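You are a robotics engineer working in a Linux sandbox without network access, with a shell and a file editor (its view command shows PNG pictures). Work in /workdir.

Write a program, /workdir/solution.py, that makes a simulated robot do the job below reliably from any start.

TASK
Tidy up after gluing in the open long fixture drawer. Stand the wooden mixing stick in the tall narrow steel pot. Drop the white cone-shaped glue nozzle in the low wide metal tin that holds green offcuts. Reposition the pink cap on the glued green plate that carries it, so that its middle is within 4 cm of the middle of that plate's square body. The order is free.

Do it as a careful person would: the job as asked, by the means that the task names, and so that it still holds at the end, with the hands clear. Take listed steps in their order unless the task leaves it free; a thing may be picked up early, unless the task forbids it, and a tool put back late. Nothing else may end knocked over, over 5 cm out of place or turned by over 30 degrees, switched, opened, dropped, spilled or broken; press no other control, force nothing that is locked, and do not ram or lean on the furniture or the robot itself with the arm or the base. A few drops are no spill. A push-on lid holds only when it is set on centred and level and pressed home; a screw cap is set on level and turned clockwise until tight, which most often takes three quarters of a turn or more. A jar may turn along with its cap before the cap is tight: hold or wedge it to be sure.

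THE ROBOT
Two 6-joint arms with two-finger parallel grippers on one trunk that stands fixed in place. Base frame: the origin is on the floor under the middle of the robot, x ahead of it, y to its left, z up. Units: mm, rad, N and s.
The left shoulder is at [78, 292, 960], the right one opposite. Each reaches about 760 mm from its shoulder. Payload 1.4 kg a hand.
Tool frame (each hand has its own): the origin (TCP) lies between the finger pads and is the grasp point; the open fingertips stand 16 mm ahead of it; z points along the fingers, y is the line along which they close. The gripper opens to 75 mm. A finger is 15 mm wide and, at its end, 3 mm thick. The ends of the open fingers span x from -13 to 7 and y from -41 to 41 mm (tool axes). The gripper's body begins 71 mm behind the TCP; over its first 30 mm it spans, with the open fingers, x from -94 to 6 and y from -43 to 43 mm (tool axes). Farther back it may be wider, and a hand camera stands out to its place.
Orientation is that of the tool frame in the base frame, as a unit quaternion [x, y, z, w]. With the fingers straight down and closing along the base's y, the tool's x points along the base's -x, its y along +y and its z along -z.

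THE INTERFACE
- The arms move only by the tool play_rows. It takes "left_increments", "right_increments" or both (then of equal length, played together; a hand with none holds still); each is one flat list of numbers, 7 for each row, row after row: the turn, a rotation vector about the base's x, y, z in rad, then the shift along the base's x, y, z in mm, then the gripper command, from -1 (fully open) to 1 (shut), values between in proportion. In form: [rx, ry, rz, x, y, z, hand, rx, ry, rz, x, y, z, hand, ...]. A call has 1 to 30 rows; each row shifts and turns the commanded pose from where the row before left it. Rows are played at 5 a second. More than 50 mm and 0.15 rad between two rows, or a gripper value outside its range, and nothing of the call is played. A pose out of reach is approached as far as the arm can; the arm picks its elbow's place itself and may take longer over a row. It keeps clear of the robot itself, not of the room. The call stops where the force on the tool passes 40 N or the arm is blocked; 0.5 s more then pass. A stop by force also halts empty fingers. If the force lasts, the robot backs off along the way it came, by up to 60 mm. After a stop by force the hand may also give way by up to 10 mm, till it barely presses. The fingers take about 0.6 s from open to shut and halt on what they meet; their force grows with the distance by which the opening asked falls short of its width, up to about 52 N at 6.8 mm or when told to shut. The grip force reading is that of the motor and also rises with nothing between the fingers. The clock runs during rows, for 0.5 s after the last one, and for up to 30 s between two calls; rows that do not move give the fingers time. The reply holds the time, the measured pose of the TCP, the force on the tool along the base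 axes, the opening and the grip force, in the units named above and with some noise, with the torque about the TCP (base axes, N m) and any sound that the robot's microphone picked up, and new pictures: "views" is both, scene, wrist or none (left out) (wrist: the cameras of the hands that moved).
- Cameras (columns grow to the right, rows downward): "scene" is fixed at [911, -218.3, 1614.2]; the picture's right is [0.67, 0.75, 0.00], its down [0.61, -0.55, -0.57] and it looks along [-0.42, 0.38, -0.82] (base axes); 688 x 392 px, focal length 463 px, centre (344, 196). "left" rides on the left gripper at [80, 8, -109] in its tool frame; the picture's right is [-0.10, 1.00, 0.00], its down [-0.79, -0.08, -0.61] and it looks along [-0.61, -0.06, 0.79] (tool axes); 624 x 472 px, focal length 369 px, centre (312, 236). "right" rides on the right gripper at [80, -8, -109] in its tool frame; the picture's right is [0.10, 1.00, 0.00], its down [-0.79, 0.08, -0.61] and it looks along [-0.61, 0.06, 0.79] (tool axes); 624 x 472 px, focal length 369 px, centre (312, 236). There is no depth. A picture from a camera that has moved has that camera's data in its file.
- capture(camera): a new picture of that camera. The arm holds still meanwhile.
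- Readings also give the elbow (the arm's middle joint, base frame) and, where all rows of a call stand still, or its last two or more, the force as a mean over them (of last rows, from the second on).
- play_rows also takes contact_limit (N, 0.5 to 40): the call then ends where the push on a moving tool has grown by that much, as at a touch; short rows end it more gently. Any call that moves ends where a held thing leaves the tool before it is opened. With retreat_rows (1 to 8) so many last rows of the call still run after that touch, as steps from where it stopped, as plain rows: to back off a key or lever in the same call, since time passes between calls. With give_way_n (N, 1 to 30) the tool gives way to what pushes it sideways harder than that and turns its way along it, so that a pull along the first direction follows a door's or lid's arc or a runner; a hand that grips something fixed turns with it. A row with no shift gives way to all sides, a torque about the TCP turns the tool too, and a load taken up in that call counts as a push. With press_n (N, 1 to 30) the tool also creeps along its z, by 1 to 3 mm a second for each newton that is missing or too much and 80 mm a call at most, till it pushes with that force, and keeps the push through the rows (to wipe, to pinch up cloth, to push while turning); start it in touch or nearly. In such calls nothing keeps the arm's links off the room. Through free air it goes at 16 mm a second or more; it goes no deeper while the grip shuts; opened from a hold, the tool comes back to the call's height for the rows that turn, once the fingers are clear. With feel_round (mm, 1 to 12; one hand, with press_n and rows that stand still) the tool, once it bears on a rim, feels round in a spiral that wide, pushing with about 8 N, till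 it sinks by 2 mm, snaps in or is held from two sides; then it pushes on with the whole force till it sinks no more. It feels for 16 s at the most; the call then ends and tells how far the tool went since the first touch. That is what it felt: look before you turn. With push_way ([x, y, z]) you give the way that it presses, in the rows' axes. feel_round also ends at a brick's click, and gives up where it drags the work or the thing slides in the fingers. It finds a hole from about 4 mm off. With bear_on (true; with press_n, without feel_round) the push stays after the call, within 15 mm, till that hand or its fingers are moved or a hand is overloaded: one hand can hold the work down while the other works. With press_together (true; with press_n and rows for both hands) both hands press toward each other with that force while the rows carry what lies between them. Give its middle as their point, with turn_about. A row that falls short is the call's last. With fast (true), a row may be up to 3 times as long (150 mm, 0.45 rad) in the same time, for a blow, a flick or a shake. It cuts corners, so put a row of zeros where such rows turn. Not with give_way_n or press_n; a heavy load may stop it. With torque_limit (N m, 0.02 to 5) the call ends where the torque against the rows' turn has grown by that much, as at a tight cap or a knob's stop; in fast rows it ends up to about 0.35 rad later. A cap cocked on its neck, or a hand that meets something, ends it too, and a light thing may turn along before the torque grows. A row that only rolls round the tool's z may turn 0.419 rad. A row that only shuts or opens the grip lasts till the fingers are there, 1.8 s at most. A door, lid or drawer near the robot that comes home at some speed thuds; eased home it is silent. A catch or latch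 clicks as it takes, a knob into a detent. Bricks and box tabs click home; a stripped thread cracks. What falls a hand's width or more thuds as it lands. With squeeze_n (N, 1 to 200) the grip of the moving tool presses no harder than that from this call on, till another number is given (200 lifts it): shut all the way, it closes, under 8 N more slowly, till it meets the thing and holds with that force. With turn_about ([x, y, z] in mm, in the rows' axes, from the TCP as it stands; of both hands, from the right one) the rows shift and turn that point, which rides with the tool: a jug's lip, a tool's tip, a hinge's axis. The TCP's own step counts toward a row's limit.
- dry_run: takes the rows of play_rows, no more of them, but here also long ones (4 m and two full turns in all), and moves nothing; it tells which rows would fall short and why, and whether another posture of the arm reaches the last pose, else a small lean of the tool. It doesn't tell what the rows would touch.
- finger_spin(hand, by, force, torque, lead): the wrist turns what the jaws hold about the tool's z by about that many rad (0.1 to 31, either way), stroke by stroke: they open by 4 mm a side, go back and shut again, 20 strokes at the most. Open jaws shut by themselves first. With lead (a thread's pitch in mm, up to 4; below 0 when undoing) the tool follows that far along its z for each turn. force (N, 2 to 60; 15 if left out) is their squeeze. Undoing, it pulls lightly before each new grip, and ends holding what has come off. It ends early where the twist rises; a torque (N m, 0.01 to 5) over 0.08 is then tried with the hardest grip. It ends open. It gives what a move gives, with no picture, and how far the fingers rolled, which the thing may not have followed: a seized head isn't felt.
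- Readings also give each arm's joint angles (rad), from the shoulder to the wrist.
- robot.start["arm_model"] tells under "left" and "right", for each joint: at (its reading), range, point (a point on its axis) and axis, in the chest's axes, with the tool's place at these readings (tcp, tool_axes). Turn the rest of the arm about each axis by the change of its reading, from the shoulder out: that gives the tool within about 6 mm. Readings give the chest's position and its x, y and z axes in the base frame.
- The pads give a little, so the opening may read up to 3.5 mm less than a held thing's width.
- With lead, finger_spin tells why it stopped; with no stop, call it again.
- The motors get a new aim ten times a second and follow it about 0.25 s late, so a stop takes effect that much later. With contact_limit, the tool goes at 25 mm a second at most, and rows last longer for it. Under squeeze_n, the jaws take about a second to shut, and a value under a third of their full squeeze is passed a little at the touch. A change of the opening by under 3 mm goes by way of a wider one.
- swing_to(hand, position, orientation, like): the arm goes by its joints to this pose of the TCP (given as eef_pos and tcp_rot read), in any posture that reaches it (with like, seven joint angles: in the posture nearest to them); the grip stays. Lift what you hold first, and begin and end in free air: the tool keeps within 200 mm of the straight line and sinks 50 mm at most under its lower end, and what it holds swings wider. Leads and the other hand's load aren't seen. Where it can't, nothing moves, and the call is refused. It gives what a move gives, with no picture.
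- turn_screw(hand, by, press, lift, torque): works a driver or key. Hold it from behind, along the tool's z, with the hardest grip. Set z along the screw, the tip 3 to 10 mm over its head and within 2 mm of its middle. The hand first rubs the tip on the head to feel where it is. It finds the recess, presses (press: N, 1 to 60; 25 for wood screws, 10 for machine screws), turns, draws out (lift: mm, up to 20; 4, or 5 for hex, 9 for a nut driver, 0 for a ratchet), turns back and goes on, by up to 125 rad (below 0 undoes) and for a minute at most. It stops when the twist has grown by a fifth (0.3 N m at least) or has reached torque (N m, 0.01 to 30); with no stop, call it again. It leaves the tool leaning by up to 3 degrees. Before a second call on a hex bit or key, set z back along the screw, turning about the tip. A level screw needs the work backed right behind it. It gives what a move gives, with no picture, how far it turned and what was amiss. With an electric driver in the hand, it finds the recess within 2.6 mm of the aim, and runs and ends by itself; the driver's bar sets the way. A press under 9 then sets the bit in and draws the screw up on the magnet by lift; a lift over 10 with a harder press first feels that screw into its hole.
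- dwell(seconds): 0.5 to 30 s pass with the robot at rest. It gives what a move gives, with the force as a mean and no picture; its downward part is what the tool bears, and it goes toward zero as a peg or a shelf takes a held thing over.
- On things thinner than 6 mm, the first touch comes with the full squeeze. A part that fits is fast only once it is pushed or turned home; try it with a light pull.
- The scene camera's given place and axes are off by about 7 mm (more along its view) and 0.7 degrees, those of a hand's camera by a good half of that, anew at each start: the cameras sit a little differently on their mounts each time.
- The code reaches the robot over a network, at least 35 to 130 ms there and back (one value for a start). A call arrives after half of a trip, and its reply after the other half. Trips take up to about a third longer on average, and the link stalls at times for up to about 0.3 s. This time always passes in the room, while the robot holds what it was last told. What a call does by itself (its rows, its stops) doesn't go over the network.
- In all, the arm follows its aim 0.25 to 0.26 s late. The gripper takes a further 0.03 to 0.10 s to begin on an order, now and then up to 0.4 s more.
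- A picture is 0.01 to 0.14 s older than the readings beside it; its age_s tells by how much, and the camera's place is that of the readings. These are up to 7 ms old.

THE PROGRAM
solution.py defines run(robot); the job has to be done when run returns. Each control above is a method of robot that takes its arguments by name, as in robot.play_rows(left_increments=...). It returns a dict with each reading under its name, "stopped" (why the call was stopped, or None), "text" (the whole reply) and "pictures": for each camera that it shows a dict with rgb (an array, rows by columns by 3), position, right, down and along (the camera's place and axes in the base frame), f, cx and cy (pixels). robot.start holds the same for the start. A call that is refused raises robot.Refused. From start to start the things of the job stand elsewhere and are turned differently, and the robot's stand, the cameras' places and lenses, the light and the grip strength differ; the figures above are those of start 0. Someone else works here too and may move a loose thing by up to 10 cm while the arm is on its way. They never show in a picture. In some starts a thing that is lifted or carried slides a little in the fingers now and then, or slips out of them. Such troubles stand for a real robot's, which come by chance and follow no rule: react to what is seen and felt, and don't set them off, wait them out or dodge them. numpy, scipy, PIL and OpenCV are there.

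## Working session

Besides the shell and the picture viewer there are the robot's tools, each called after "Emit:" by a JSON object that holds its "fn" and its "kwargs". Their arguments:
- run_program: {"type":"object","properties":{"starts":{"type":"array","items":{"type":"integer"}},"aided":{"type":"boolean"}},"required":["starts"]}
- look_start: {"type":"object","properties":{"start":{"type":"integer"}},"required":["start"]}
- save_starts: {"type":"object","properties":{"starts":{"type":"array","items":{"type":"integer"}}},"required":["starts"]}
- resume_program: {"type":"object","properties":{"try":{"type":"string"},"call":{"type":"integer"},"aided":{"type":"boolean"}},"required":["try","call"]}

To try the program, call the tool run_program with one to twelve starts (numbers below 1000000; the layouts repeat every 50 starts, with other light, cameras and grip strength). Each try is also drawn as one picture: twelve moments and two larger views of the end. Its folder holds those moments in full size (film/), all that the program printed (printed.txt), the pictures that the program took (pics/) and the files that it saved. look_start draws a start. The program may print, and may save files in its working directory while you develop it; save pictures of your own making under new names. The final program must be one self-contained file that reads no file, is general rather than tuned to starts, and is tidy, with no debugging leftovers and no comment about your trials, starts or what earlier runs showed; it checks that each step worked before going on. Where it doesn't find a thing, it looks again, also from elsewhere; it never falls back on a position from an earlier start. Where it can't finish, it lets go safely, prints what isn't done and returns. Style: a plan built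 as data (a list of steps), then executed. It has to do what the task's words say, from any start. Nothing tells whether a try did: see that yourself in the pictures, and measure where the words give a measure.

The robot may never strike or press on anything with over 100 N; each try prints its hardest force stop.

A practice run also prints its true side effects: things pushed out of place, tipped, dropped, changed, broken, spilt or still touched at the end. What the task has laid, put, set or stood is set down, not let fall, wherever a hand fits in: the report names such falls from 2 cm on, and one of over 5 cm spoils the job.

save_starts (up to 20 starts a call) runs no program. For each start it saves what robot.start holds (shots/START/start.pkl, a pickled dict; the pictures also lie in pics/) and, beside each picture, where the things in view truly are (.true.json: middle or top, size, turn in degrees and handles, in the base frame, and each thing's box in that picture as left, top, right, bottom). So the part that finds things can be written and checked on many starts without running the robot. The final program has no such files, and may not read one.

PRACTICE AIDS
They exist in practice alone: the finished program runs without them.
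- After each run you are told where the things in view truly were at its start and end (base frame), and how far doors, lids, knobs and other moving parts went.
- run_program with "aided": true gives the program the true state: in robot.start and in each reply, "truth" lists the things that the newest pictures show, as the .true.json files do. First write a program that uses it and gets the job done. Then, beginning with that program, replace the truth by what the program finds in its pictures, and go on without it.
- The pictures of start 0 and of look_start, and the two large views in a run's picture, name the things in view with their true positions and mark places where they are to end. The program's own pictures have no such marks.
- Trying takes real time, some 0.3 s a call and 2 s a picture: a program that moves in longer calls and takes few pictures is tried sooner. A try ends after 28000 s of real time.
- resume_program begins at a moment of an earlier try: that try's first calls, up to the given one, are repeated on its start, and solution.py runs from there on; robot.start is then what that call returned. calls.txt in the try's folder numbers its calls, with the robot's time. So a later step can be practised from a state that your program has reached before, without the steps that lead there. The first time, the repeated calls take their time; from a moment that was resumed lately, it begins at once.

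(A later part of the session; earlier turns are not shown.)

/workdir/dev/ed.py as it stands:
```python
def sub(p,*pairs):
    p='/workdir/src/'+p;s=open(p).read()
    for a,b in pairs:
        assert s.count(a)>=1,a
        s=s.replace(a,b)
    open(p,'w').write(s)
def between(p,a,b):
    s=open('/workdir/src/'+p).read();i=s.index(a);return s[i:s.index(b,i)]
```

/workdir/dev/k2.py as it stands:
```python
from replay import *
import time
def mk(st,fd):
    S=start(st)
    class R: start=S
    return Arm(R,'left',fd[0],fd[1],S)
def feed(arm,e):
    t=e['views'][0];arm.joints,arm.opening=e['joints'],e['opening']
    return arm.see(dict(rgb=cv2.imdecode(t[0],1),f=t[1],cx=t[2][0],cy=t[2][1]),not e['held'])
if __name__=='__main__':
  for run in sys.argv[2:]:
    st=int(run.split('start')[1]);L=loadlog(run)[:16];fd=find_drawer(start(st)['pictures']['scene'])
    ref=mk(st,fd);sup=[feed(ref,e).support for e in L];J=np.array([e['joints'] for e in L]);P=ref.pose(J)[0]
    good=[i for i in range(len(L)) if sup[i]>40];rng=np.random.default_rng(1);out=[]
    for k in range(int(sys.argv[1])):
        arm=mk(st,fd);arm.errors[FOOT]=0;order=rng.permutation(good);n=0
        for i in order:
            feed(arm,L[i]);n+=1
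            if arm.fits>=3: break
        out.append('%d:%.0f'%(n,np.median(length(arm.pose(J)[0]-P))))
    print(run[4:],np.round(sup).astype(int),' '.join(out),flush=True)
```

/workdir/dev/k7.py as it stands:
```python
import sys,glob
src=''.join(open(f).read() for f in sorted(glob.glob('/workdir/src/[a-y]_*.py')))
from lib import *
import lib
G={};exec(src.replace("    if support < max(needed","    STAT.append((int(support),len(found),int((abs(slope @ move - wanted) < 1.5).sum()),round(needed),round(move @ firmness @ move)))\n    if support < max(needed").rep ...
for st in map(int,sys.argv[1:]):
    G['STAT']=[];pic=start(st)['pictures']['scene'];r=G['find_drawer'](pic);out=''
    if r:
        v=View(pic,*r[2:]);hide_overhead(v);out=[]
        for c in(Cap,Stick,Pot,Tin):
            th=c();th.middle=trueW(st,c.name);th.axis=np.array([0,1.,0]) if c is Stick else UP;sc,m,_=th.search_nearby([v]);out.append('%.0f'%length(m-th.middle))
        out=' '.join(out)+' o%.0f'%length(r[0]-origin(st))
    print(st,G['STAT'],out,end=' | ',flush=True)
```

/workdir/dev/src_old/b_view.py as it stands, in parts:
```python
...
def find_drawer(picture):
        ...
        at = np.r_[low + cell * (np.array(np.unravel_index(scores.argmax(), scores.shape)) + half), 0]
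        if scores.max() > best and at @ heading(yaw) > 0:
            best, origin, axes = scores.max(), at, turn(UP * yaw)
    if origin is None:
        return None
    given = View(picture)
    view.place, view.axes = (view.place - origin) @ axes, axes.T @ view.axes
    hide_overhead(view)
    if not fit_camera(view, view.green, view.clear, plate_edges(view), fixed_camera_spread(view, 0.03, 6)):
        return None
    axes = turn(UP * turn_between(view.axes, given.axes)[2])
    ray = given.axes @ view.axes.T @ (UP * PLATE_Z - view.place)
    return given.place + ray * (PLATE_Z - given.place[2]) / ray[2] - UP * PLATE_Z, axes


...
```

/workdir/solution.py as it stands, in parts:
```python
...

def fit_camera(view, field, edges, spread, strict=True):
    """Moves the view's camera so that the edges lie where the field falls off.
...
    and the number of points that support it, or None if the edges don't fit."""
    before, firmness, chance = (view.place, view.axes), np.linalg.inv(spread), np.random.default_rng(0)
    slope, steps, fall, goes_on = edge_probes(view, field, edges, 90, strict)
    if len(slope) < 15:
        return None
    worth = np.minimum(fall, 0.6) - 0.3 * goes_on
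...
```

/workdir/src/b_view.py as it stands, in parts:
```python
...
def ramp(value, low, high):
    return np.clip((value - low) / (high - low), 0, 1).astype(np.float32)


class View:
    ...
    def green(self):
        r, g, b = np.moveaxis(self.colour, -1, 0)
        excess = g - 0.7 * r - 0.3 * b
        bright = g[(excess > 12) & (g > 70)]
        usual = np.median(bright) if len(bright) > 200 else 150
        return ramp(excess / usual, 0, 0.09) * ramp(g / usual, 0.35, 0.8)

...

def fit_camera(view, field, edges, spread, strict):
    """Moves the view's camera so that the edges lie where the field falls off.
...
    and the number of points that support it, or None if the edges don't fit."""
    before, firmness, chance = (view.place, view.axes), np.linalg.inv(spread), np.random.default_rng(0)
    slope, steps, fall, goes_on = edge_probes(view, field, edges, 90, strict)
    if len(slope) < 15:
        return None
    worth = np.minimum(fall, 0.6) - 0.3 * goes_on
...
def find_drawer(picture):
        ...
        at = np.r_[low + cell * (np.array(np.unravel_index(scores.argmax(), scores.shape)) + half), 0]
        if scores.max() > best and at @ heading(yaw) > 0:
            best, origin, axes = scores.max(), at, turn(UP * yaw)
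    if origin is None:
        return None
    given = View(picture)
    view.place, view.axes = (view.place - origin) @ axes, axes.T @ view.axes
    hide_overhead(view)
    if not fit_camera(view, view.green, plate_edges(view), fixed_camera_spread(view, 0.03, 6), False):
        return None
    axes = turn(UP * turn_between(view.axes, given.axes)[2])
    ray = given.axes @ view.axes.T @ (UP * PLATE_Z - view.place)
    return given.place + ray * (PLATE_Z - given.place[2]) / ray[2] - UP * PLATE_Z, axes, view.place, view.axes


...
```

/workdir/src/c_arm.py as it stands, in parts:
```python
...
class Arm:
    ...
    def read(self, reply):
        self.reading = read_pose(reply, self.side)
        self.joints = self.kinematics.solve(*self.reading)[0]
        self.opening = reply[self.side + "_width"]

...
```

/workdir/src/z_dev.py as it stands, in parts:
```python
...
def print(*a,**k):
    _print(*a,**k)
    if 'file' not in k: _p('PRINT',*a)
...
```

View /workdir/dev/a.png

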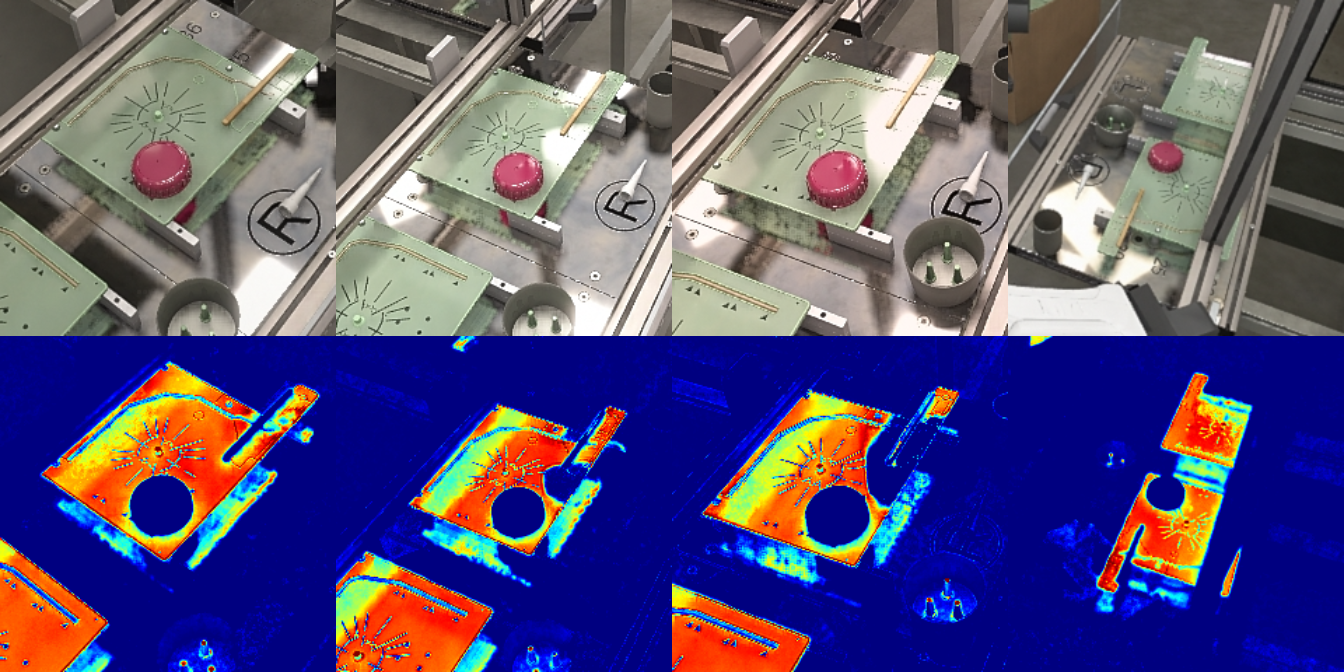

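```bash
cd /workdir/dev && export OMP_NUM_THREADS=1 OPENBLAS_NUM_THREADS=1 && python - <<'EOF'
from ed import *
sub('b_view.py',("ramp(g / usual, 0.35, 0.8)","ramp(g / usual, 0.5, 1.0)"),("0.03, 6), False):","0.03, 6), STRICT):"))
s=open('k7.py').read().replace("for st in map","import os;G['STRICT']=int(os.environ['S'])\nfor st in map").replace("print(st,G['STAT'],out","print(st,'%d/%d'%G['STAT'][-1][:2],out")
open('k7.py','w').write(s)
EOF
S=0 python k7.py $(seq 0 39) > o1.txt & S=1 python k7.py $(seq 0 39) > o2.txt; wait; cat o1.txt; echo; echo; cat o2.txt
```

```text
0 239/261 0 2 5 0 o6 | 1 216/235 1 2 2 4 o10 | 2 146/181 2 2 5 2 o6 | 3 124/137 1 2 2 2 o4 | 4 121/132 1 3 3 2 o8 | 5 90/117 2 1 3 2 o18 | 6 217/268 3 2 4 1 o8 | 7 211/233 1 2 3 2 o9 | 8 96/120 0 2 2 2 o10 | 9 183/192 1 3 4 3 o7 | 10 215/232 1 5 4 3 o9 | 11 188/235 1 1 3 3 o16 | 12 136/146 2 4 2 3 o29 | 13 117/130 1 4 5 2 o15 | 14 209/230 1 3 3 3 o12 | 15 151/161 1 1 1 2 o6 | 16 206/225 1 3 2 3 o12 | 17 188/231 0 4 5 4 o6 | 18 127/136 2 3 3 3 o8 | 19 205/225 1 2 2 3 o22 | 20 214/237 2 3 3 3 o20 | 21 141/151 2 3 4 2 o16 | 22 207/217 1 1 3 3 o4 | 23 135/179 1 3 2 2 o7 | 24 222/239 1 1 2 1 o25 | 25 115/144 2 3 3 2 o13 | 26 183/203 2 2 2 3 o8 | 27 153/168 1 2 1 3 o10 | 28 171/187 1 3 4 2 o7 | 29 135/147 1 3 3 2 o6 | 30 112/143 1 3 3 1 o11 | 31 139/178 1 1 1 2 o9 | 32 108/120 3 1 1 1 o16 | 33 203/215 1 3 4 1 o1 | 34 97/105 2 2 1 1 o7 | 35 87/117 2 1 2 4 o11 | 36 212/226 1 3 2 2 o22 | 37 136/163 1 2 2 1 o10 | 38 230/252 1 3 2 6 o21 | 39 198/219 1 4 2 3 o13 | 

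0 235/261 0 2 5 1 o6 | 1 213/235 1 2 2 4 o10 | 2 145/181 2 2 5 2 o6 | 3 124/137 1 2 2 2 o4 | 4 121/132 1 3 3 2 o8 | 5 90/117 2 1 3 2 o18 | 6 216/268 3 2 4 1 o8 | 7 210/233 1 2 3 2 o9 | 8 96/120 0 2 2 2 o10 | 9 183/192 1 3 4 2 o7 | 10 214/232 1 5 4 2 o9 | 11 181/235 1 1 3 3 o16 | 12 135/146 2 4 2 3 o29 | 13 117/130 1 4 5 2 o15 | 14 203/230 1 2 3 3 o12 | 15 150/161 1 1 1 2 o6 | 16 204/225 1 2 2 3 o12 | 17 185/231 0 4 5 4 o6 | 18 127/136 2 3 3 3 o8 | 19 205/225 1 2 2 3 o22 | 20 195/237 2 3 3 3 o20 | 21 141/151 2 3 4 2 o16 | 22 207/217 1 1 3 3 o4 | 23 135/179 1 3 2 2 o7 | 24 222/239 1 1 2 1 o25 | 25 115/144 2 3 3 2 o13 | 26 159/203 2 2 2 3 o8 | 27 153/168 1 2 1 3 o10 | 28 172/187 0 3 4 2 o7 | 29 135/147 1 3 3 2 o6 | 30 112/143 1 3 3 1 o11 | 31 140/178 1 1 1 2 o9 | 32 108/120 3 1 1 1 o16 | 33 203/215 1 3 4 1 o1 | 34 97/105 2 2 1 1 o7 | 35 87/117 2 1 2 4 o11 | 36 199/226 1 3 2 2 o22 | 37 134/163 1 2 2 1 o10 | 38 226/252 1 3 2 4 o21 | 39 194/219 1 4 2 3 o13 | 
```

```bash
cd /workdir/dev && export OMP_NUM_THREADS=1 OPENBLAS_NUM_THREADS=1 && python - <<'EOF'
from ed import *
sub('b_view.py',("0.03, 6), STRICT):","0.03, 6)):"),("edges, spread, strict):","edges, spread, strict=True):"))
EOF
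python k2.py 3 013_start24 013_start5 013_start9 012_start2 012_start3 > o1.txt & python k2.py 3 013_start11 013_start14 013_start18 012_start8 012_start21 > o2.txt; wait; cat o1.txt o2.txt
```

```text
start24 [138 129 125 115 136  63  78  35  97  26  95 117 116  55  88  63] 3:2 3:2 4:2
start5 [142 150  71  31  93  99 135  82  62  51   0  71 107] 3:2 3:2 3:3
start9 [122 147  92  49 119 115  99  47  74  43   0  53  72] 3:4 3:4 3:6
start2 [137 112  83  20  82 104 146  97  45 127  44 104  94] 3:3 3:5 3:4
start3 [130 120  55  29  78  69 155  74  95 193  74 102  36  66  93 105] 3:3 3:4 3:3
start11 [129 117 106  22  71  92 129  49  65  60 171  45  99] 3:1 3:5 3:3
start14 [121 119 101  26 109  78  15  25  91  85  60  51  44   0  86  71] 4:3 3:2 3:4
start18 [138 150  91  67 160  82 105  74  52 105  56  82  73 180  29  76] 3:5 3:3 3:2
start8 [138 119  55  39  95  86 119  69  69  48   0  71 107] 3:3 3:2 3:2
start21 [149 123  86  72  64  86  95  43  70  50   0  57  72] 3:2 3:5 3:6
```

Emit:
{"fn": "save_starts", "kwargs": {"starts": [50,51,52,53,54,55,56,57,58,59,60,61,62,63,64,65,66,67,68,69]}}

```text
shots/50: start.pkl, pics/000_scene.true.json, pics/000_right.true.json, pics/000_left.true.json
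shots/51: start.pkl, pics/000_scene.true.json, pics/000_right.true.json, pics/000_left.true.json
shots/52: start.pkl, pics/000_scene.true.json, pics/000_right.true.json, pics/000_left.true.json
shots/53: start.pkl, pics/000_scene.true.json, pics/000_right.true.json, pics/000_left.true.json
shots/54: start.pkl, pics/000_scene.true.json, pics/000_right.true.json, pics/000_left.true.json
shots/55: start.pkl, pics/000_scene.true.json, pics/000_right.true.json, pics/000_left.true.json
shots/56: start.pkl, pics/000_scene.true.json, pics/000_right.true.json, pics/000_left.true.json
shots/57: start.pkl, pics/000_scene.true.json, pics/000_right.true.json, pics/000_left.true.json
shots/58: start.pkl, pics/000_scene.true.json, pics/000_right.true.json, pics/000_left.true.json
shots/59: start.pkl, pics/000_scene.true.json, pics/000_right.true.json, pics/000_left.true.json
shots/60: start.pkl, pics/000_scene.true.json, pics/000_right.true.json, pics/000_left.true.json
shots/61: start.pkl, pics/000_scene.true.json, pics/000_right.true.json, pics/000_left.true.json
shots/62: start.pkl, pics/000_scene.true.json, pics/000_right.true.json, pics/000_left.true.json
shots/63: start.pkl, pics/000_scene.true.json, pics/000_right.true.json, pics/000_left.true.json
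shots/64: start.pkl, pics/000_scene.true.json, pics/000_right.true.json, pics/000_left.true.json
shots/65: start.pkl, pics/000_scene.true.json, pics/000_right.true.json, pics/000_left.true.json
shots/66: start.pkl, pics/000_scene.true.json, pics/000_right.true.json, pics/000_left.true.json
shots/67: start.pkl, pics/000_scene.true.json, pics/000_right.true.json, pics/000_left.true.json
shots/68: start.pkl, pics/000_scene.true.json, pics/000_right.true.json, pics/000_left.true.json
shots/69: start.pkl, pics/000_scene.true.json, pics/000_right.true.json, pics/000_left.true.json
```

Emit:
{"fn": "save_starts", "kwargs": {"starts": [70,71,72,73,74,75,76,77,78,79,80,81,82,83,84,85,86,87,88,89]}}

```text
shots/70: start.pkl, pics/000_scene.true.json, pics/000_right.true.json, pics/000_left.true.json
shots/71: start.pkl, pics/000_scene.true.json, pics/000_right.true.json, pics/000_left.true.json
shots/72: start.pkl, pics/000_scene.true.json, pics/000_right.true.json, pics/000_left.true.json
shots/73: start.pkl, pics/000_scene.true.json, pics/000_right.true.json, pics/000_left.true.json
shots/74: start.pkl, pics/000_scene.true.json, pics/000_right.true.json, pics/000_left.true.json
shots/75: start.pkl, pics/000_scene.true.json, pics/000_right.true.json, pics/000_left.true.json
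shots/76: start.pkl, pics/000_scene.true.json, pics/000_right.true.json, pics/000_left.true.json
shots/77: start.pkl, pics/000_scene.true.json, pics/000_right.true.json, pics/000_left.true.json
shots/78: start.pkl, pics/000_scene.true.json, pics/000_right.true.json, pics/000_left.true.json
shots/79: start.pkl, pics/000_scene.true.json, pics/000_right.true.json, pics/000_left.true.json
shots/80: start.pkl, pics/000_scene.true.json, pics/000_right.true.json, pics/000_left.true.json
shots/81: start.pkl, pics/000_scene.true.json, pics/000_right.true.json, pics/000_left.true.json
shots/82: start.pkl, pics/000_scene.true.json, pics/000_right.true.json, pics/000_left.true.json
shots/83: start.pkl, pics/000_scene.true.json, pics/000_right.true.json, pics/000_left.true.json
shots/84: start.pkl, pics/000_scene.true.json, pics/000_right.true.json, pics/000_left.true.json
shots/85: start.pkl, pics/000_scene.true.json, pics/000_right.true.json, pics/000_left.true.json
shots/86: start.pkl, pics/000_scene.true.json, pics/000_right.true.json, pics/000_left.true.json
shots/87: start.pkl, pics/000_scene.true.json, pics/000_right.true.json, pics/000_left.true.json
shots/88: start.pkl, pics/000_scene.true.json, pics/000_right.true.json, pics/000_left.true.json
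shots/89: start.pkl, pics/000_scene.true.json, pics/000_right.true.json, pics/000_left.true.json
```

Emit:
{"fn": "save_starts", "kwargs": {"starts": [100,101,102,103,104,105,106,107,108,109,110,111,112,113,114,115,116,117,118,119]}}

```text
shots/100: start.pkl, pics/000_scene.true.json, pics/000_right.true.json, pics/000_left.true.json
shots/101: start.pkl, pics/000_scene.true.json, pics/000_right.true.json, pics/000_left.true.json
shots/102: start.pkl, pics/000_scene.true.json, pics/000_right.true.json, pics/000_left.true.json
shots/103: start.pkl, pics/000_scene.true.json, pics/000_right.true.json, pics/000_left.true.json
shots/104: start.pkl, pics/000_scene.true.json, pics/000_right.true.json, pics/000_left.true.json
shots/105: start.pkl, pics/000_scene.true.json, pics/000_right.true.json, pics/000_left.true.json
shots/106: start.pkl, pics/000_scene.true.json, pics/000_right.true.json, pics/000_left.true.json
shots/107: start.pkl, pics/000_scene.true.json, pics/000_right.true.json, pics/000_left.true.json
shots/108: start.pkl, pics/000_scene.true.json, pics/000_right.true.json, pics/000_left.true.json
shots/109: start.pkl, pics/000_scene.true.json, pics/000_right.true.json, pics/000_left.true.json
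shots/110: start.pkl, pics/000_scene.true.json, pics/000_right.true.json, pics/000_left.true.json
shots/111: start.pkl, pics/000_scene.true.json, pics/000_right.true.json, pics/000_left.true.json
shots/112: start.pkl, pics/000_scene.true.json, pics/000_right.true.json, pics/000_left.true.json
shots/113: start.pkl, pics/000_scene.true.json, pics/000_right.true.json, pics/000_left.true.json
shots/114: start.pkl, pics/000_scene.true.json, pics/000_right.true.json, pics/000_left.true.json
shots/115: start.pkl, pics/000_scene.true.json, pics/000_right.true.json, pics/000_left.true.json
shots/116: start.pkl, pics/000_scene.true.json, pics/000_right.true.json, pics/000_left.true.json
shots/117: start.pkl, pics/000_scene.true.json, pics/000_right.true.json, pics/000_left.true.json
shots/118: start.pkl, pics/000_scene.true.json, pics/000_right.true.json, pics/000_left.true.json
shots/119: start.pkl, pics/000_scene.true.json, pics/000_right.true.json, pics/000_left.true.json
```

Emit:
{"fn": "save_starts", "kwargs": {"starts": [120,121,122,123,124,125,126,127,128,129,130,131,132,133,134,135,136,137,138,139]}}

```text
shots/120: start.pkl, pics/000_scene.true.json, pics/000_right.true.json, pics/000_left.true.json
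shots/121: start.pkl, pics/000_scene.true.json, pics/000_right.true.json, pics/000_left.true.json
shots/122: start.pkl, pics/000_scene.true.json, pics/000_right.true.json, pics/000_left.true.json
shots/123: start.pkl, pics/000_scene.true.json, pics/000_right.true.json, pics/000_left.true.json
shots/124: start.pkl, pics/000_scene.true.json, pics/000_right.true.json, pics/000_left.true.json
shots/125: start.pkl, pics/000_scene.true.json, pics/000_right.true.json, pics/000_left.true.json
shots/126: start.pkl, pics/000_scene.true.json, pics/000_right.true.json, pics/000_left.true.json
shots/127: start.pkl, pics/000_scene.true.json, pics/000_right.true.json, pics/000_left.true.json
shots/128: start.pkl, pics/000_scene.true.json, pics/000_right.true.json, pics/000_left.true.json
shots/129: start.pkl, pics/000_scene.true.json, pics/000_right.true.json, pics/000_left.true.json
shots/130: start.pkl, pics/000_scene.true.json, pics/000_right.true.json, pics/000_left.true.json
shots/131: start.pkl, pics/000_scene.true.json, pics/000_right.true.json, pics/000_left.true.json
shots/132: start.pkl, pics/000_scene.true.json, pics/000_right.true.json, pics/000_left.true.json
shots/133: start.pkl, pics/000_scene.true.json, pics/000_right.true.json, pics/000_left.true.json
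shots/134: start.pkl, pics/000_scene.true.json, pics/000_right.true.json, pics/000_left.true.json
shots/135: start.pkl, pics/000_scene.true.json, pics/000_right.true.json, pics/000_left.true.json
shots/136: start.pkl, pics/000_scene.true.json, pics/000_right.true.json, pics/000_left.true.json
shots/137: start.pkl, pics/000_scene.true.json, pics/000_right.true.json, pics/000_left.true.json
shots/138: start.pkl, pics/000_scene.true.json, pics/000_right.true.json, pics/000_left.true.json
shots/139: start.pkl, pics/000_scene.true.json, pics/000_right.true.json, pics/000_left.true.json
```

```bash
cd /workdir; ls; ls src dev runs | head -150; wc -l src/*; cat build.sh
```

```text
__pycache__
build.sh
dev
pics
runs
shots
solution.py
src
start0
dev:
CC.pkl
a.png
b.png
c1.py
c2.py
c3.py
c4.py
c5.py
c6.py
c_007_start1.png
c_008_start0.png
c_008_start2.png
c_008_start20.png
c_008_start3.png
cal.pkl
common.py
core0.py
ed.py
f1.py
f10.py
f11.py
f2.py
f3.py
f4.py
f5.py
f6.py
f7.py
f8.py
f9.py
g1.py
h1.py
h10.py
h2.py
h3.py
h4.py
h5.py
h6.py
h7.py
h8.py
h9.py
k1.py
k2.py
k3.py
k4.py
k5.py
k6.py
k7.py
k8.py
kin.py
lg.sh
lib.py
m0.png
m1.png
mock.py
o1.txt
o2.txt
plan0.py
reg.py
replay.py
sh.py
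src_old
starts.pkl
sum.sh
t1.py
t2.py
t3.py
t4.py
t5.py
t6.py
t7.py
t8.py
tab.py
views_007_start1.pkl
views_008_start0.pkl
views_008_start2.pkl
views_008_start20.pkl
views_008_start3.pkl
vl.py
x1.py
x2.py
x3.py
x4.py
xarm.py
xlib.py

runs:
003_start0
004_start0
005_start0
006_start0
007_start0
007_start1
007_start2
007_start20
007_start3
007_start6
008_start0
008_start2
008_start20
008_start3
009_start0
010_start0
011_start0
011_start1
011_start2
011_start3
012_start2
012_start21
012_start3
012_start5
012_start6
012_start8
013_start11
013_start14
013_start18
013_start24
013_start5
013_start9
014_start24
015_start1
015_start10
015_start12
015_start13
015_start15
015_start24
015_start4
015_start7

src:
a_head.py
b_view.py
c_arm.py
d_things.py
e_bench.py
f_errands.py
g_plan.py
z_dev.py
  109 src/a_head.py
  228 src/b_view.py
  268 src/c_arm.py
  228 src/d_things.py
  218 src/e_bench.py
  270 src/f_errands.py
   47 src/g_plan.py
   62 src/z_dev.py
 1430 total
#!/bin/bash
cd /workdir
if [ "$1" = final ]; then cat src/[a-y]_*.py > solution.py; else cat src/[a-z]_*.py > solution.py; fi
python -m py_compile solution.py && wc -l solution.py
```

```bash
cd /workdir; cat src/a_head.py src/b_view.py
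```

```text
"""Tidies the long fixture drawer: nozzle into the tin, cap to the plate's middle, stick into the pot.

All places are in the drawer's frame: the origin lies on the room's floor under the middle of the square
body of the plate that carries the cap, x points into the machine, y along the drawer, z up (mm, rad).
"""
import itertools
from collections import namedtuple
from functools import cached_property

import cv2
import numpy as np
from scipy.ndimage import gaussian_filter1d, maximum_filter1d, minimum_filter1d, uniform_filter1d
from scipy.spatial.transform import Rotation

UP = np.array([0.0, 0.0, 1.0])

# The fixture.
FLOOR_Z, PLATE_Z = 760.0, 802.0
PLATES = [np.array([(-111, 122.5), (111.5, 122.5), (111.5, -122.5), (-72, -122.5), (-72, -200), (-111, -200)]),
          np.array([(-111, 215), (-111, 537), (-72, 537), (-72, 460), (111.5, 460), (111.5, 215)])]
NUB = np.array([0.0, 8.0])
DRAWER = np.array([(-323, -230, 700), (160, 530, FLOOR_Z)])
OVERHEAD = np.array([[(63, -760, 866), (93, 600, 896)],      # cross bar
                     [(63, -175, 896), (93, -145, 1700)],    # post
                     [(93, -40, 870), (110, 50, 940)]])      # block on the bar
BLOCKS = np.array([[(-146, y, 760), (-100, y + 24, 798)] for y in (-111, 100, 213, 424)], float)
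FURNITURE = np.concatenate([OVERHEAD, BLOCKS, [
    DRAWER,
    [(-329, -238, 700), (-323, 537, 866)],                   # clear front panel
    [(-111, -122, 790), (111, 122, PLATE_Z)],                # the plates and their tabs
    [(-111, -200, 797), (-72, -122, PLATE_Z)],
    [(-111, 215, 790), (111, 537, PLATE_Z)]]])
RAIL_X = -261.0


class Trouble(Exception):
    """A step did not go as it should."""


# ---------------------------------------------------------------- geometry

def unit(v):
    return v / np.maximum(np.linalg.norm(v, axis=-1, keepdims=True), 1e-9)


def dot(a, b):
    return (a * b).sum(-1)


def length(v):
    return np.linalg.norm(v, axis=-1)


def vec(*parts):
    return np.stack(np.broadcast_arrays(*parts), -1).astype(float)


def heading(angle):
    return vec(np.cos(angle), np.sin(angle), 0)


def turn(rotvec):
    rotvec = np.asarray(rotvec, float)
    return Rotation.from_rotvec(rotvec.reshape(-1, 3)).as_matrix().reshape(rotvec.shape + (3,))


def turn_between(first, second):
    """The rotation vector that takes the first axes to the second."""
    both = second @ np.swapaxes(first, -1, -2)
    return Rotation.from_matrix(both.reshape(-1, 3, 3)).as_rotvec().reshape(both.shape[:-1])


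def apply(axes, v):
    return (axes @ np.asarray(v, float)[..., None])[..., 0]


def unapply(axes, v):
    return apply(np.swapaxes(axes, -1, -2), v)


def frames(z, y):
    """Axes with this z, and y as near as can be to the given one."""
    z, y = np.broadcast_arrays(unit(z), y)
    y = unit(y - z * dot(y, z)[..., None])
    return np.stack([np.cross(y, z), y, z], -1)


def combinations(*values):
    return np.stack(np.meshgrid(*values, indexing="ij"), -1).reshape(-1, len(values)).astype(float)


def ground_at(places):
    """The height of what lies under these places in the drawer."""
    x, y = places[..., 0], places[..., 1]
    on_body = (abs(x) < 111) & ((abs(y) < 122) | (abs(y - 337) < 122))
    on_tab = (abs(x + 91.5) < 19.5) & ((abs(y + 161) < 40) | (abs(y - 498) < 40))
    return np.where(on_body | on_tab, PLATE_Z, FLOOR_Z)


def box_distance(points, boxes):
    nearest = np.full(points.shape[:-1], np.inf, np.float32)
    x, y, z = np.moveaxis(points, -1, 0).astype(np.float32)
    for middle, half in zip(boxes.mean(1).astype(np.float32), (np.diff(boxes, axis=1)[:, 0] / 2).astype(np.float32)):
        a, b, c = abs(x - middle[0]) - half[0], abs(y - middle[1]) - half[1], abs(z - middle[2]) - half[2]
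        outside = np.sqrt(np.maximum(a, 0) ** 2 + np.maximum(b, 0) ** 2 + np.maximum(c, 0) ** 2)
        nearest = np.minimum(nearest, outside + np.minimum(np.maximum(a, np.maximum(b, c)), 0))
    return nearest


# ---------------------------------------------------------------- pictures

def ramp(value, low, high):
    return np.clip((value - low) / (high - low), 0, 1).astype(np.float32)


class View:
    """A picture, with its camera's place and axes (right, down, along) and the parts that are hidden."""

    def __init__(self, picture, place=None, axes=None):
        self.rgb = np.asarray(picture["rgb"])
        self.focal, self.centre = picture["f"], np.array([picture["cx"], picture["cy"]], float)
        self.place = np.array(picture["position"], float) if place is None else place
        self.axes = np.array([picture["right"], picture["down"], picture["along"]]).T if axes is None else axes
        self.clear = np.ones(self.rgb.shape[:2], np.float32)
        self.depth = np.full_like(self.clear, 3000)
        self.joints, self.support = None, 0

    def pixel(self, points):
        local = (points - self.place) @ self.axes
        return local[..., :2] / np.maximum(local[..., 2:], 1.0) * self.focal + self.centre

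    def shift(self, change):
        """Turns and shifts the camera by a little, in its own axes."""
        self.place, self.axes = self.place + self.axes @ change[3:], self.axes @ turn(change[:3])

    @staticmethod
    def sample(image, pixels):
        flat = np.clip(pixels.reshape(-1, 2) - 0.5, -9, 9999).astype(np.float32)
        padded = np.resize(flat, (len(flat) // 1024 + 1, 1024, 2))
        values = cv2.remap(image, padded, None, cv2.INTER_LINEAR).reshape((-1,) + image.shape[2:])
        return values[:len(flat)].reshape(pixels.shape[:-1] + image.shape[2:])

    def at(self, image, points):
        return self.sample(image, self.pixel(points))

    def hide(self, corners, border):
        hull = cv2.convexHull(np.clip(self.pixel(corners), -5000, 5000).astype(np.int32))
        cv2.fillConvexPoly(self.clear, hull, 0)
        cv2.polylines(self.clear, [hull], True, 0, 2 * border)

    def hide_balls(self, middles, radii):
        for pixel, size in zip(self.pixel(middles), radii * self.focal / length(middles - self.place)):
            cv2.circle(self.clear, np.clip(pixel, -5000, 5000).astype(int).tolist(), int(size) + 2, 0, -1)

    @cached_property
    def colour(self):
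        """The picture without its colour cast."""
        image = self.rgb.astype(np.float32)
        logs = np.log(image[(image.max(-1) < 235) & (image.min(-1) > 20)])
        cast = np.exp(-np.median(logs - logs.mean(-1, keepdims=True), 0))
        return image * (cast + (1 - cast) * ramp(image.min(-1, keepdims=True), 215, 245))

    @cached_property
    def green(self):
        r, g, b = np.moveaxis(self.colour, -1, 0)
        excess = g - 0.7 * r - 0.3 * b
        bright = g[(excess > 12) & (g > 70)]
        usual = np.median(bright) if len(bright) > 200 else 150
        return ramp(excess / usual, 0, 0.09) * ramp(g / usual, 0.5, 1.0)

    @cached_property
    def pink(self):
        r, g, b = np.moveaxis(self.colour, -1, 0)
        return ramp((r - g) / (r + 30), 0.05, 0.3) * ramp((b - g) / (r + 30), -0.02, 0.06)

    @cached_property
    def wood(self):
        r, g, b = np.moveaxis(self.colour, -1, 0)
        return ramp((r - b) / (r + 30), 0.05, 0.3) * ramp((r - g) / (r + 30), -0.04, 0.08) * ramp(g - b, 0, 12)

    @cached_property
    def light(self):
        return np.log(self.colour.mean(-1) + 15)

    @cached_property
    def tint(self):
        return np.ptp(self.colour, axis=-1) / (self.colour.max(-1) + 15)

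    @cached_property
    def white(self):
        return ramp(self.light - np.median(self.light), -0.1, 0.4) * (1 - ramp(self.tint, 0.08, 0.16)) * (1 - self.green)

    @cached_property
    def near_green(self):
        r, g, b = np.moveaxis(cv2.blur(self.colour, (2, 2)), -1, 0)
        return cv2.dilate(ramp((g - np.maximum(r, b)) / (g + 20), 0.04, 0.09), np.ones((5, 5), np.uint8))

    def shade(self, vessels):
        """Works out how far each ray gets past the plates, their blocks and the walls of these vessels."""
        rays = (combinations(*map(np.arange, self.clear.shape))[:, ::-1] + 0.5 - self.centre) / self.focal
        rays = unit(np.c_[rays, np.ones(len(rays))] @ self.axes.T)
        depth = (PLATE_Z - self.place[2]) / np.minimum(rays[:, 2], -1e-3)
        level = self.place + rays * depth[:, None]
        depth[(ground_at(level) == FLOOR_Z) & (box_distance(level - 6 * UP, BLOCKS) > 0)] = 3000
        for vessel in vessels:
            offset, flat = (vessel.middle - self.place)[:2], dot(rays[:, :2], rays[:, :2]) + 1e-9
            nearest = rays[:, :2] @ offset / flat
            square = nearest ** 2 - (offset @ offset - vessel.radius ** 2) / flat
            for side in (-1, 1):
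                hit = nearest + side * np.sqrt(np.maximum(square, 0))
                depth = np.where((square > 0) & (hit < depth) & (self.place[2] + hit * rays[:, 2] < vessel.top), hit, depth)
        self.depth = cv2.erode(depth.reshape(self.clear.shape).astype(np.float32), np.ones((3, 3), np.uint8))

    def seen(self, pixels, distances):
        """Whether things at these pixels and distances are in sight."""
        return self.sample(self.clear, pixels) * (self.sample(self.depth, pixels) > distances - 6)


def plate_edges(view):
    """Points along the plates' outlines as this camera sees them, with the way along and the way out."""
    points, along = [], []
    for plate in PLATES:
        for a, b in zip(plate, np.roll(plate, -1, 0)):
            steps = np.arange(7, length(b - a) - 6, 7)[:, None]
            points += [(*p, PLATE_Z) for p in a + unit(b - a) * steps]
            along += [(*unit(b - a), 0)] * len(steps)
    points, along = np.array(points), np.array(along)
    out = np.cross(UP, along)
    points[dot(view.place - points, out) > 0, 2] -= 2
    return points, along, out


def edge_probes(view, field, edges, reach, strict):
    """For each edge point near the part in sight: how its pixel moves outward with the camera, how steeply the
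    field falls at the returned steps along its normal, and where it goes on. If strict, mere lines don't count."""
    points, along, out = edges
    ahead = (points - view.place) @ view.axes[:, 2] > 50
    points, along, out = points[ahead], along[ahead], out[ahead]
    pixels, local = view.pixel(points), (points - view.place) @ view.axes
    normal = unit(view.pixel(points + along) - pixels)[:, ::-1] * [1, -1]
    normal *= np.sign(dot(view.pixel(points + out) - pixels, normal))[:, None]
    pull = np.c_[normal, -dot(normal, local[:, :2] / local[:, 2:])] * view.focal / local[:, 2:]
    steps = np.arange(-reach - 5, reach + 28, 0.25)
    probes = pixels[:, None] + normal[:, None] * steps[:, None]
    values = view.sample(field, probes)
    clear = (minimum_filter1d(view.sample(view.clear, probes), 17, axis=1) > 0.99) & (abs(steps) <= reach)
    fall = np.clip(-10 * gaussian_filter1d(values, 4, axis=1, order=1), 0, 1.2) * clear
    fall *= 1 - strict * ramp(np.roll(uniform_filter1d(values, 97, axis=1), -60, 1), 0.2, 0.5)
    goes_on = strict * ramp(np.roll(minimum_filter1d(values, 25, axis=1), -8, 1), 0.4, 0.8) * clear
    used = clear.any(1)
    return np.c_[np.cross(pull, local), -pull][used], steps, fall[used], goes_on[used]


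def fit_camera(view, field, edges, spread, strict=True):
    """Moves the view's camera so that the edges lie where the field falls off.
    spread is the covariance of that move beforehand. Returns the move, its covariance afterwards
    and the number of points that support it, or None if the edges don't fit."""
    before, firmness, chance = (view.place, view.axes), np.linalg.inv(spread), np.random.default_rng(0)
    slope, steps, fall, goes_on = edge_probes(view, field, edges, 90, strict)
    if len(slope) < 15:
        return None
    worth = np.minimum(fall, 0.6) - 0.3 * goes_on
    elite = chance.multivariate_normal(np.zeros(6), 1.5 * spread, 8000)
    needed = np.interp(np.median((elite @ slope.T).std(0)), [8, 20], [15, 45])
    for _ in range(10):
        width = max(np.median((elite @ slope.T).std(0)) / 3, 1)
        trials = np.r_[elite, chance.multivariate_normal(elite.mean(0), 1.5 * np.cov(elite.T), 2500)]
        index = np.clip((trials @ slope.T - steps[0]) * 4 + 0.5, 0, len(steps) - 1).astype(int)
        gain = maximum_filter1d(worth, int(8 * width) + 1, axis=1)[np.arange(len(slope)), index]
        elite = trials[np.argsort(0.2 * dot(trials @ firmness, trials) - gain.sum(1))[:120]]
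    move = elite[0]
    for reach in (6, 4, 2.5):
        view.shift(move)
        slope, steps, fall, goes_on = edge_probes(view, field, edges, reach, strict)
        view.place, view.axes = before
        best = (fall * np.exp(-0.25 * (steps / reach) ** 2)).argmax(1)
        found = fall.max(1, initial=0) > 0.25
        slope, wanted = slope[found], steps[best][found] + slope[found] @ move
        for _ in range(5):
            weight = 0.3 / (1 + (slope @ move - wanted) ** 2)
            left = np.linalg.inv(slope.T * weight @ slope + firmness)
            move = left @ (slope.T * weight @ wanted)
    support = (abs(slope @ move - wanted) < 1.5).sum() - 2 * goes_on[:, abs(steps).argmin()].sum()
    if support < max(needed, 0.4 * len(found)) or move @ firmness @ move > 45:
        return None
    view.shift(move)
    return move, left, support


def find_drawer(picture):
    """The drawer's origin and axes in the base frame, and the camera's place and axes in the drawer's frame,
    from the plates and the cap; None if they aren't seen."""
    view, cell, low, size, half = View(picture), 6.0, np.array([-400.0, -1300.0]), 440, 110
    ground = low + cell * combinations(np.arange(size), np.arange(size))
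    points = np.c_[ground, np.full(len(ground), PLATE_Z)]
    field = view.at(np.maximum(view.green, view.pink) - 0.3, points).reshape(size, size)
    pink = view.at(view.pink, points).reshape(size, size)
    best, origin, axes = 0.15, None, None
    for yaw in np.radians(np.arange(-120, 120, 3)):
        shape = np.zeros((2 * half + 1, 2 * half + 1), np.float32)
        for plate in PLATES:
            corners = plate @ turn(UP * yaw)[:2, :2].T / cell + half
            cv2.fillPoly(shape, [np.round(corners[:, ::-1] * 16).astype(np.int32)], 1, shift=4)
        pattern = (3 * shape - 2 * cv2.dilate(shape, np.ones((9, 9), np.uint8))) / shape.sum()
        scores = cv2.matchTemplate(field, pattern, cv2.TM_CCORR)
        scores *= ramp(cv2.matchTemplate(pink, shape, cv2.TM_CCORR) * cell ** 2, 500, 1800)
        at = np.r_[low + cell * (np.array(np.unravel_index(scores.argmax(), scores.shape)) + half), 0]
        if scores.max() > best and at @ heading(yaw) > 0:
            best, origin, axes = scores.max(), at, turn(UP * yaw)
    if origin is None:
        return None
    given = View(picture)
    view.place, view.axes = (view.place - origin) @ axes, axes.T @ view.axes
    hide_overhead(view)
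    if not fit_camera(view, view.green, plate_edges(view), fixed_camera_spread(view, 0.03, 6)):
        return None
    axes = turn(UP * turn_between(view.axes, given.axes)[2])
    ray = given.axes @ view.axes.T @ (UP * PLATE_Z - view.place)
    return given.place + ray * (PLATE_Z - given.place[2]) / ray[2] - UP * PLATE_Z, axes, view.place, view.axes


def fixed_camera_spread(view, yaw, shift):
    """The covariance of a fixed camera's pose, when the drawer's is known to this yaw and shift."""
    ways = np.array([np.r_[UP, np.cross(UP, view.place)] * yaw, [0, 0, 0, shift, 0, 0], [0, 0, 0, 0, shift, 0]])
    ways = (ways.reshape(3, 2, 3) @ view.axes).reshape(3, 6)
    return ways.T @ ways + np.diag([0.01, 0.01, 0.01, 4, 4, 8]) ** 2


def hide_overhead(view):
    for box in OVERHEAD:
        corners = combinations(*box.T)
        slices = np.concatenate([np.linspace(a, b, 12) for a in corners for b in corners])
        ahead = slices[(slices - view.place) @ view.axes[:, 2] > 60]
        if len(ahead):
            view.hide(ahead, 3)
```

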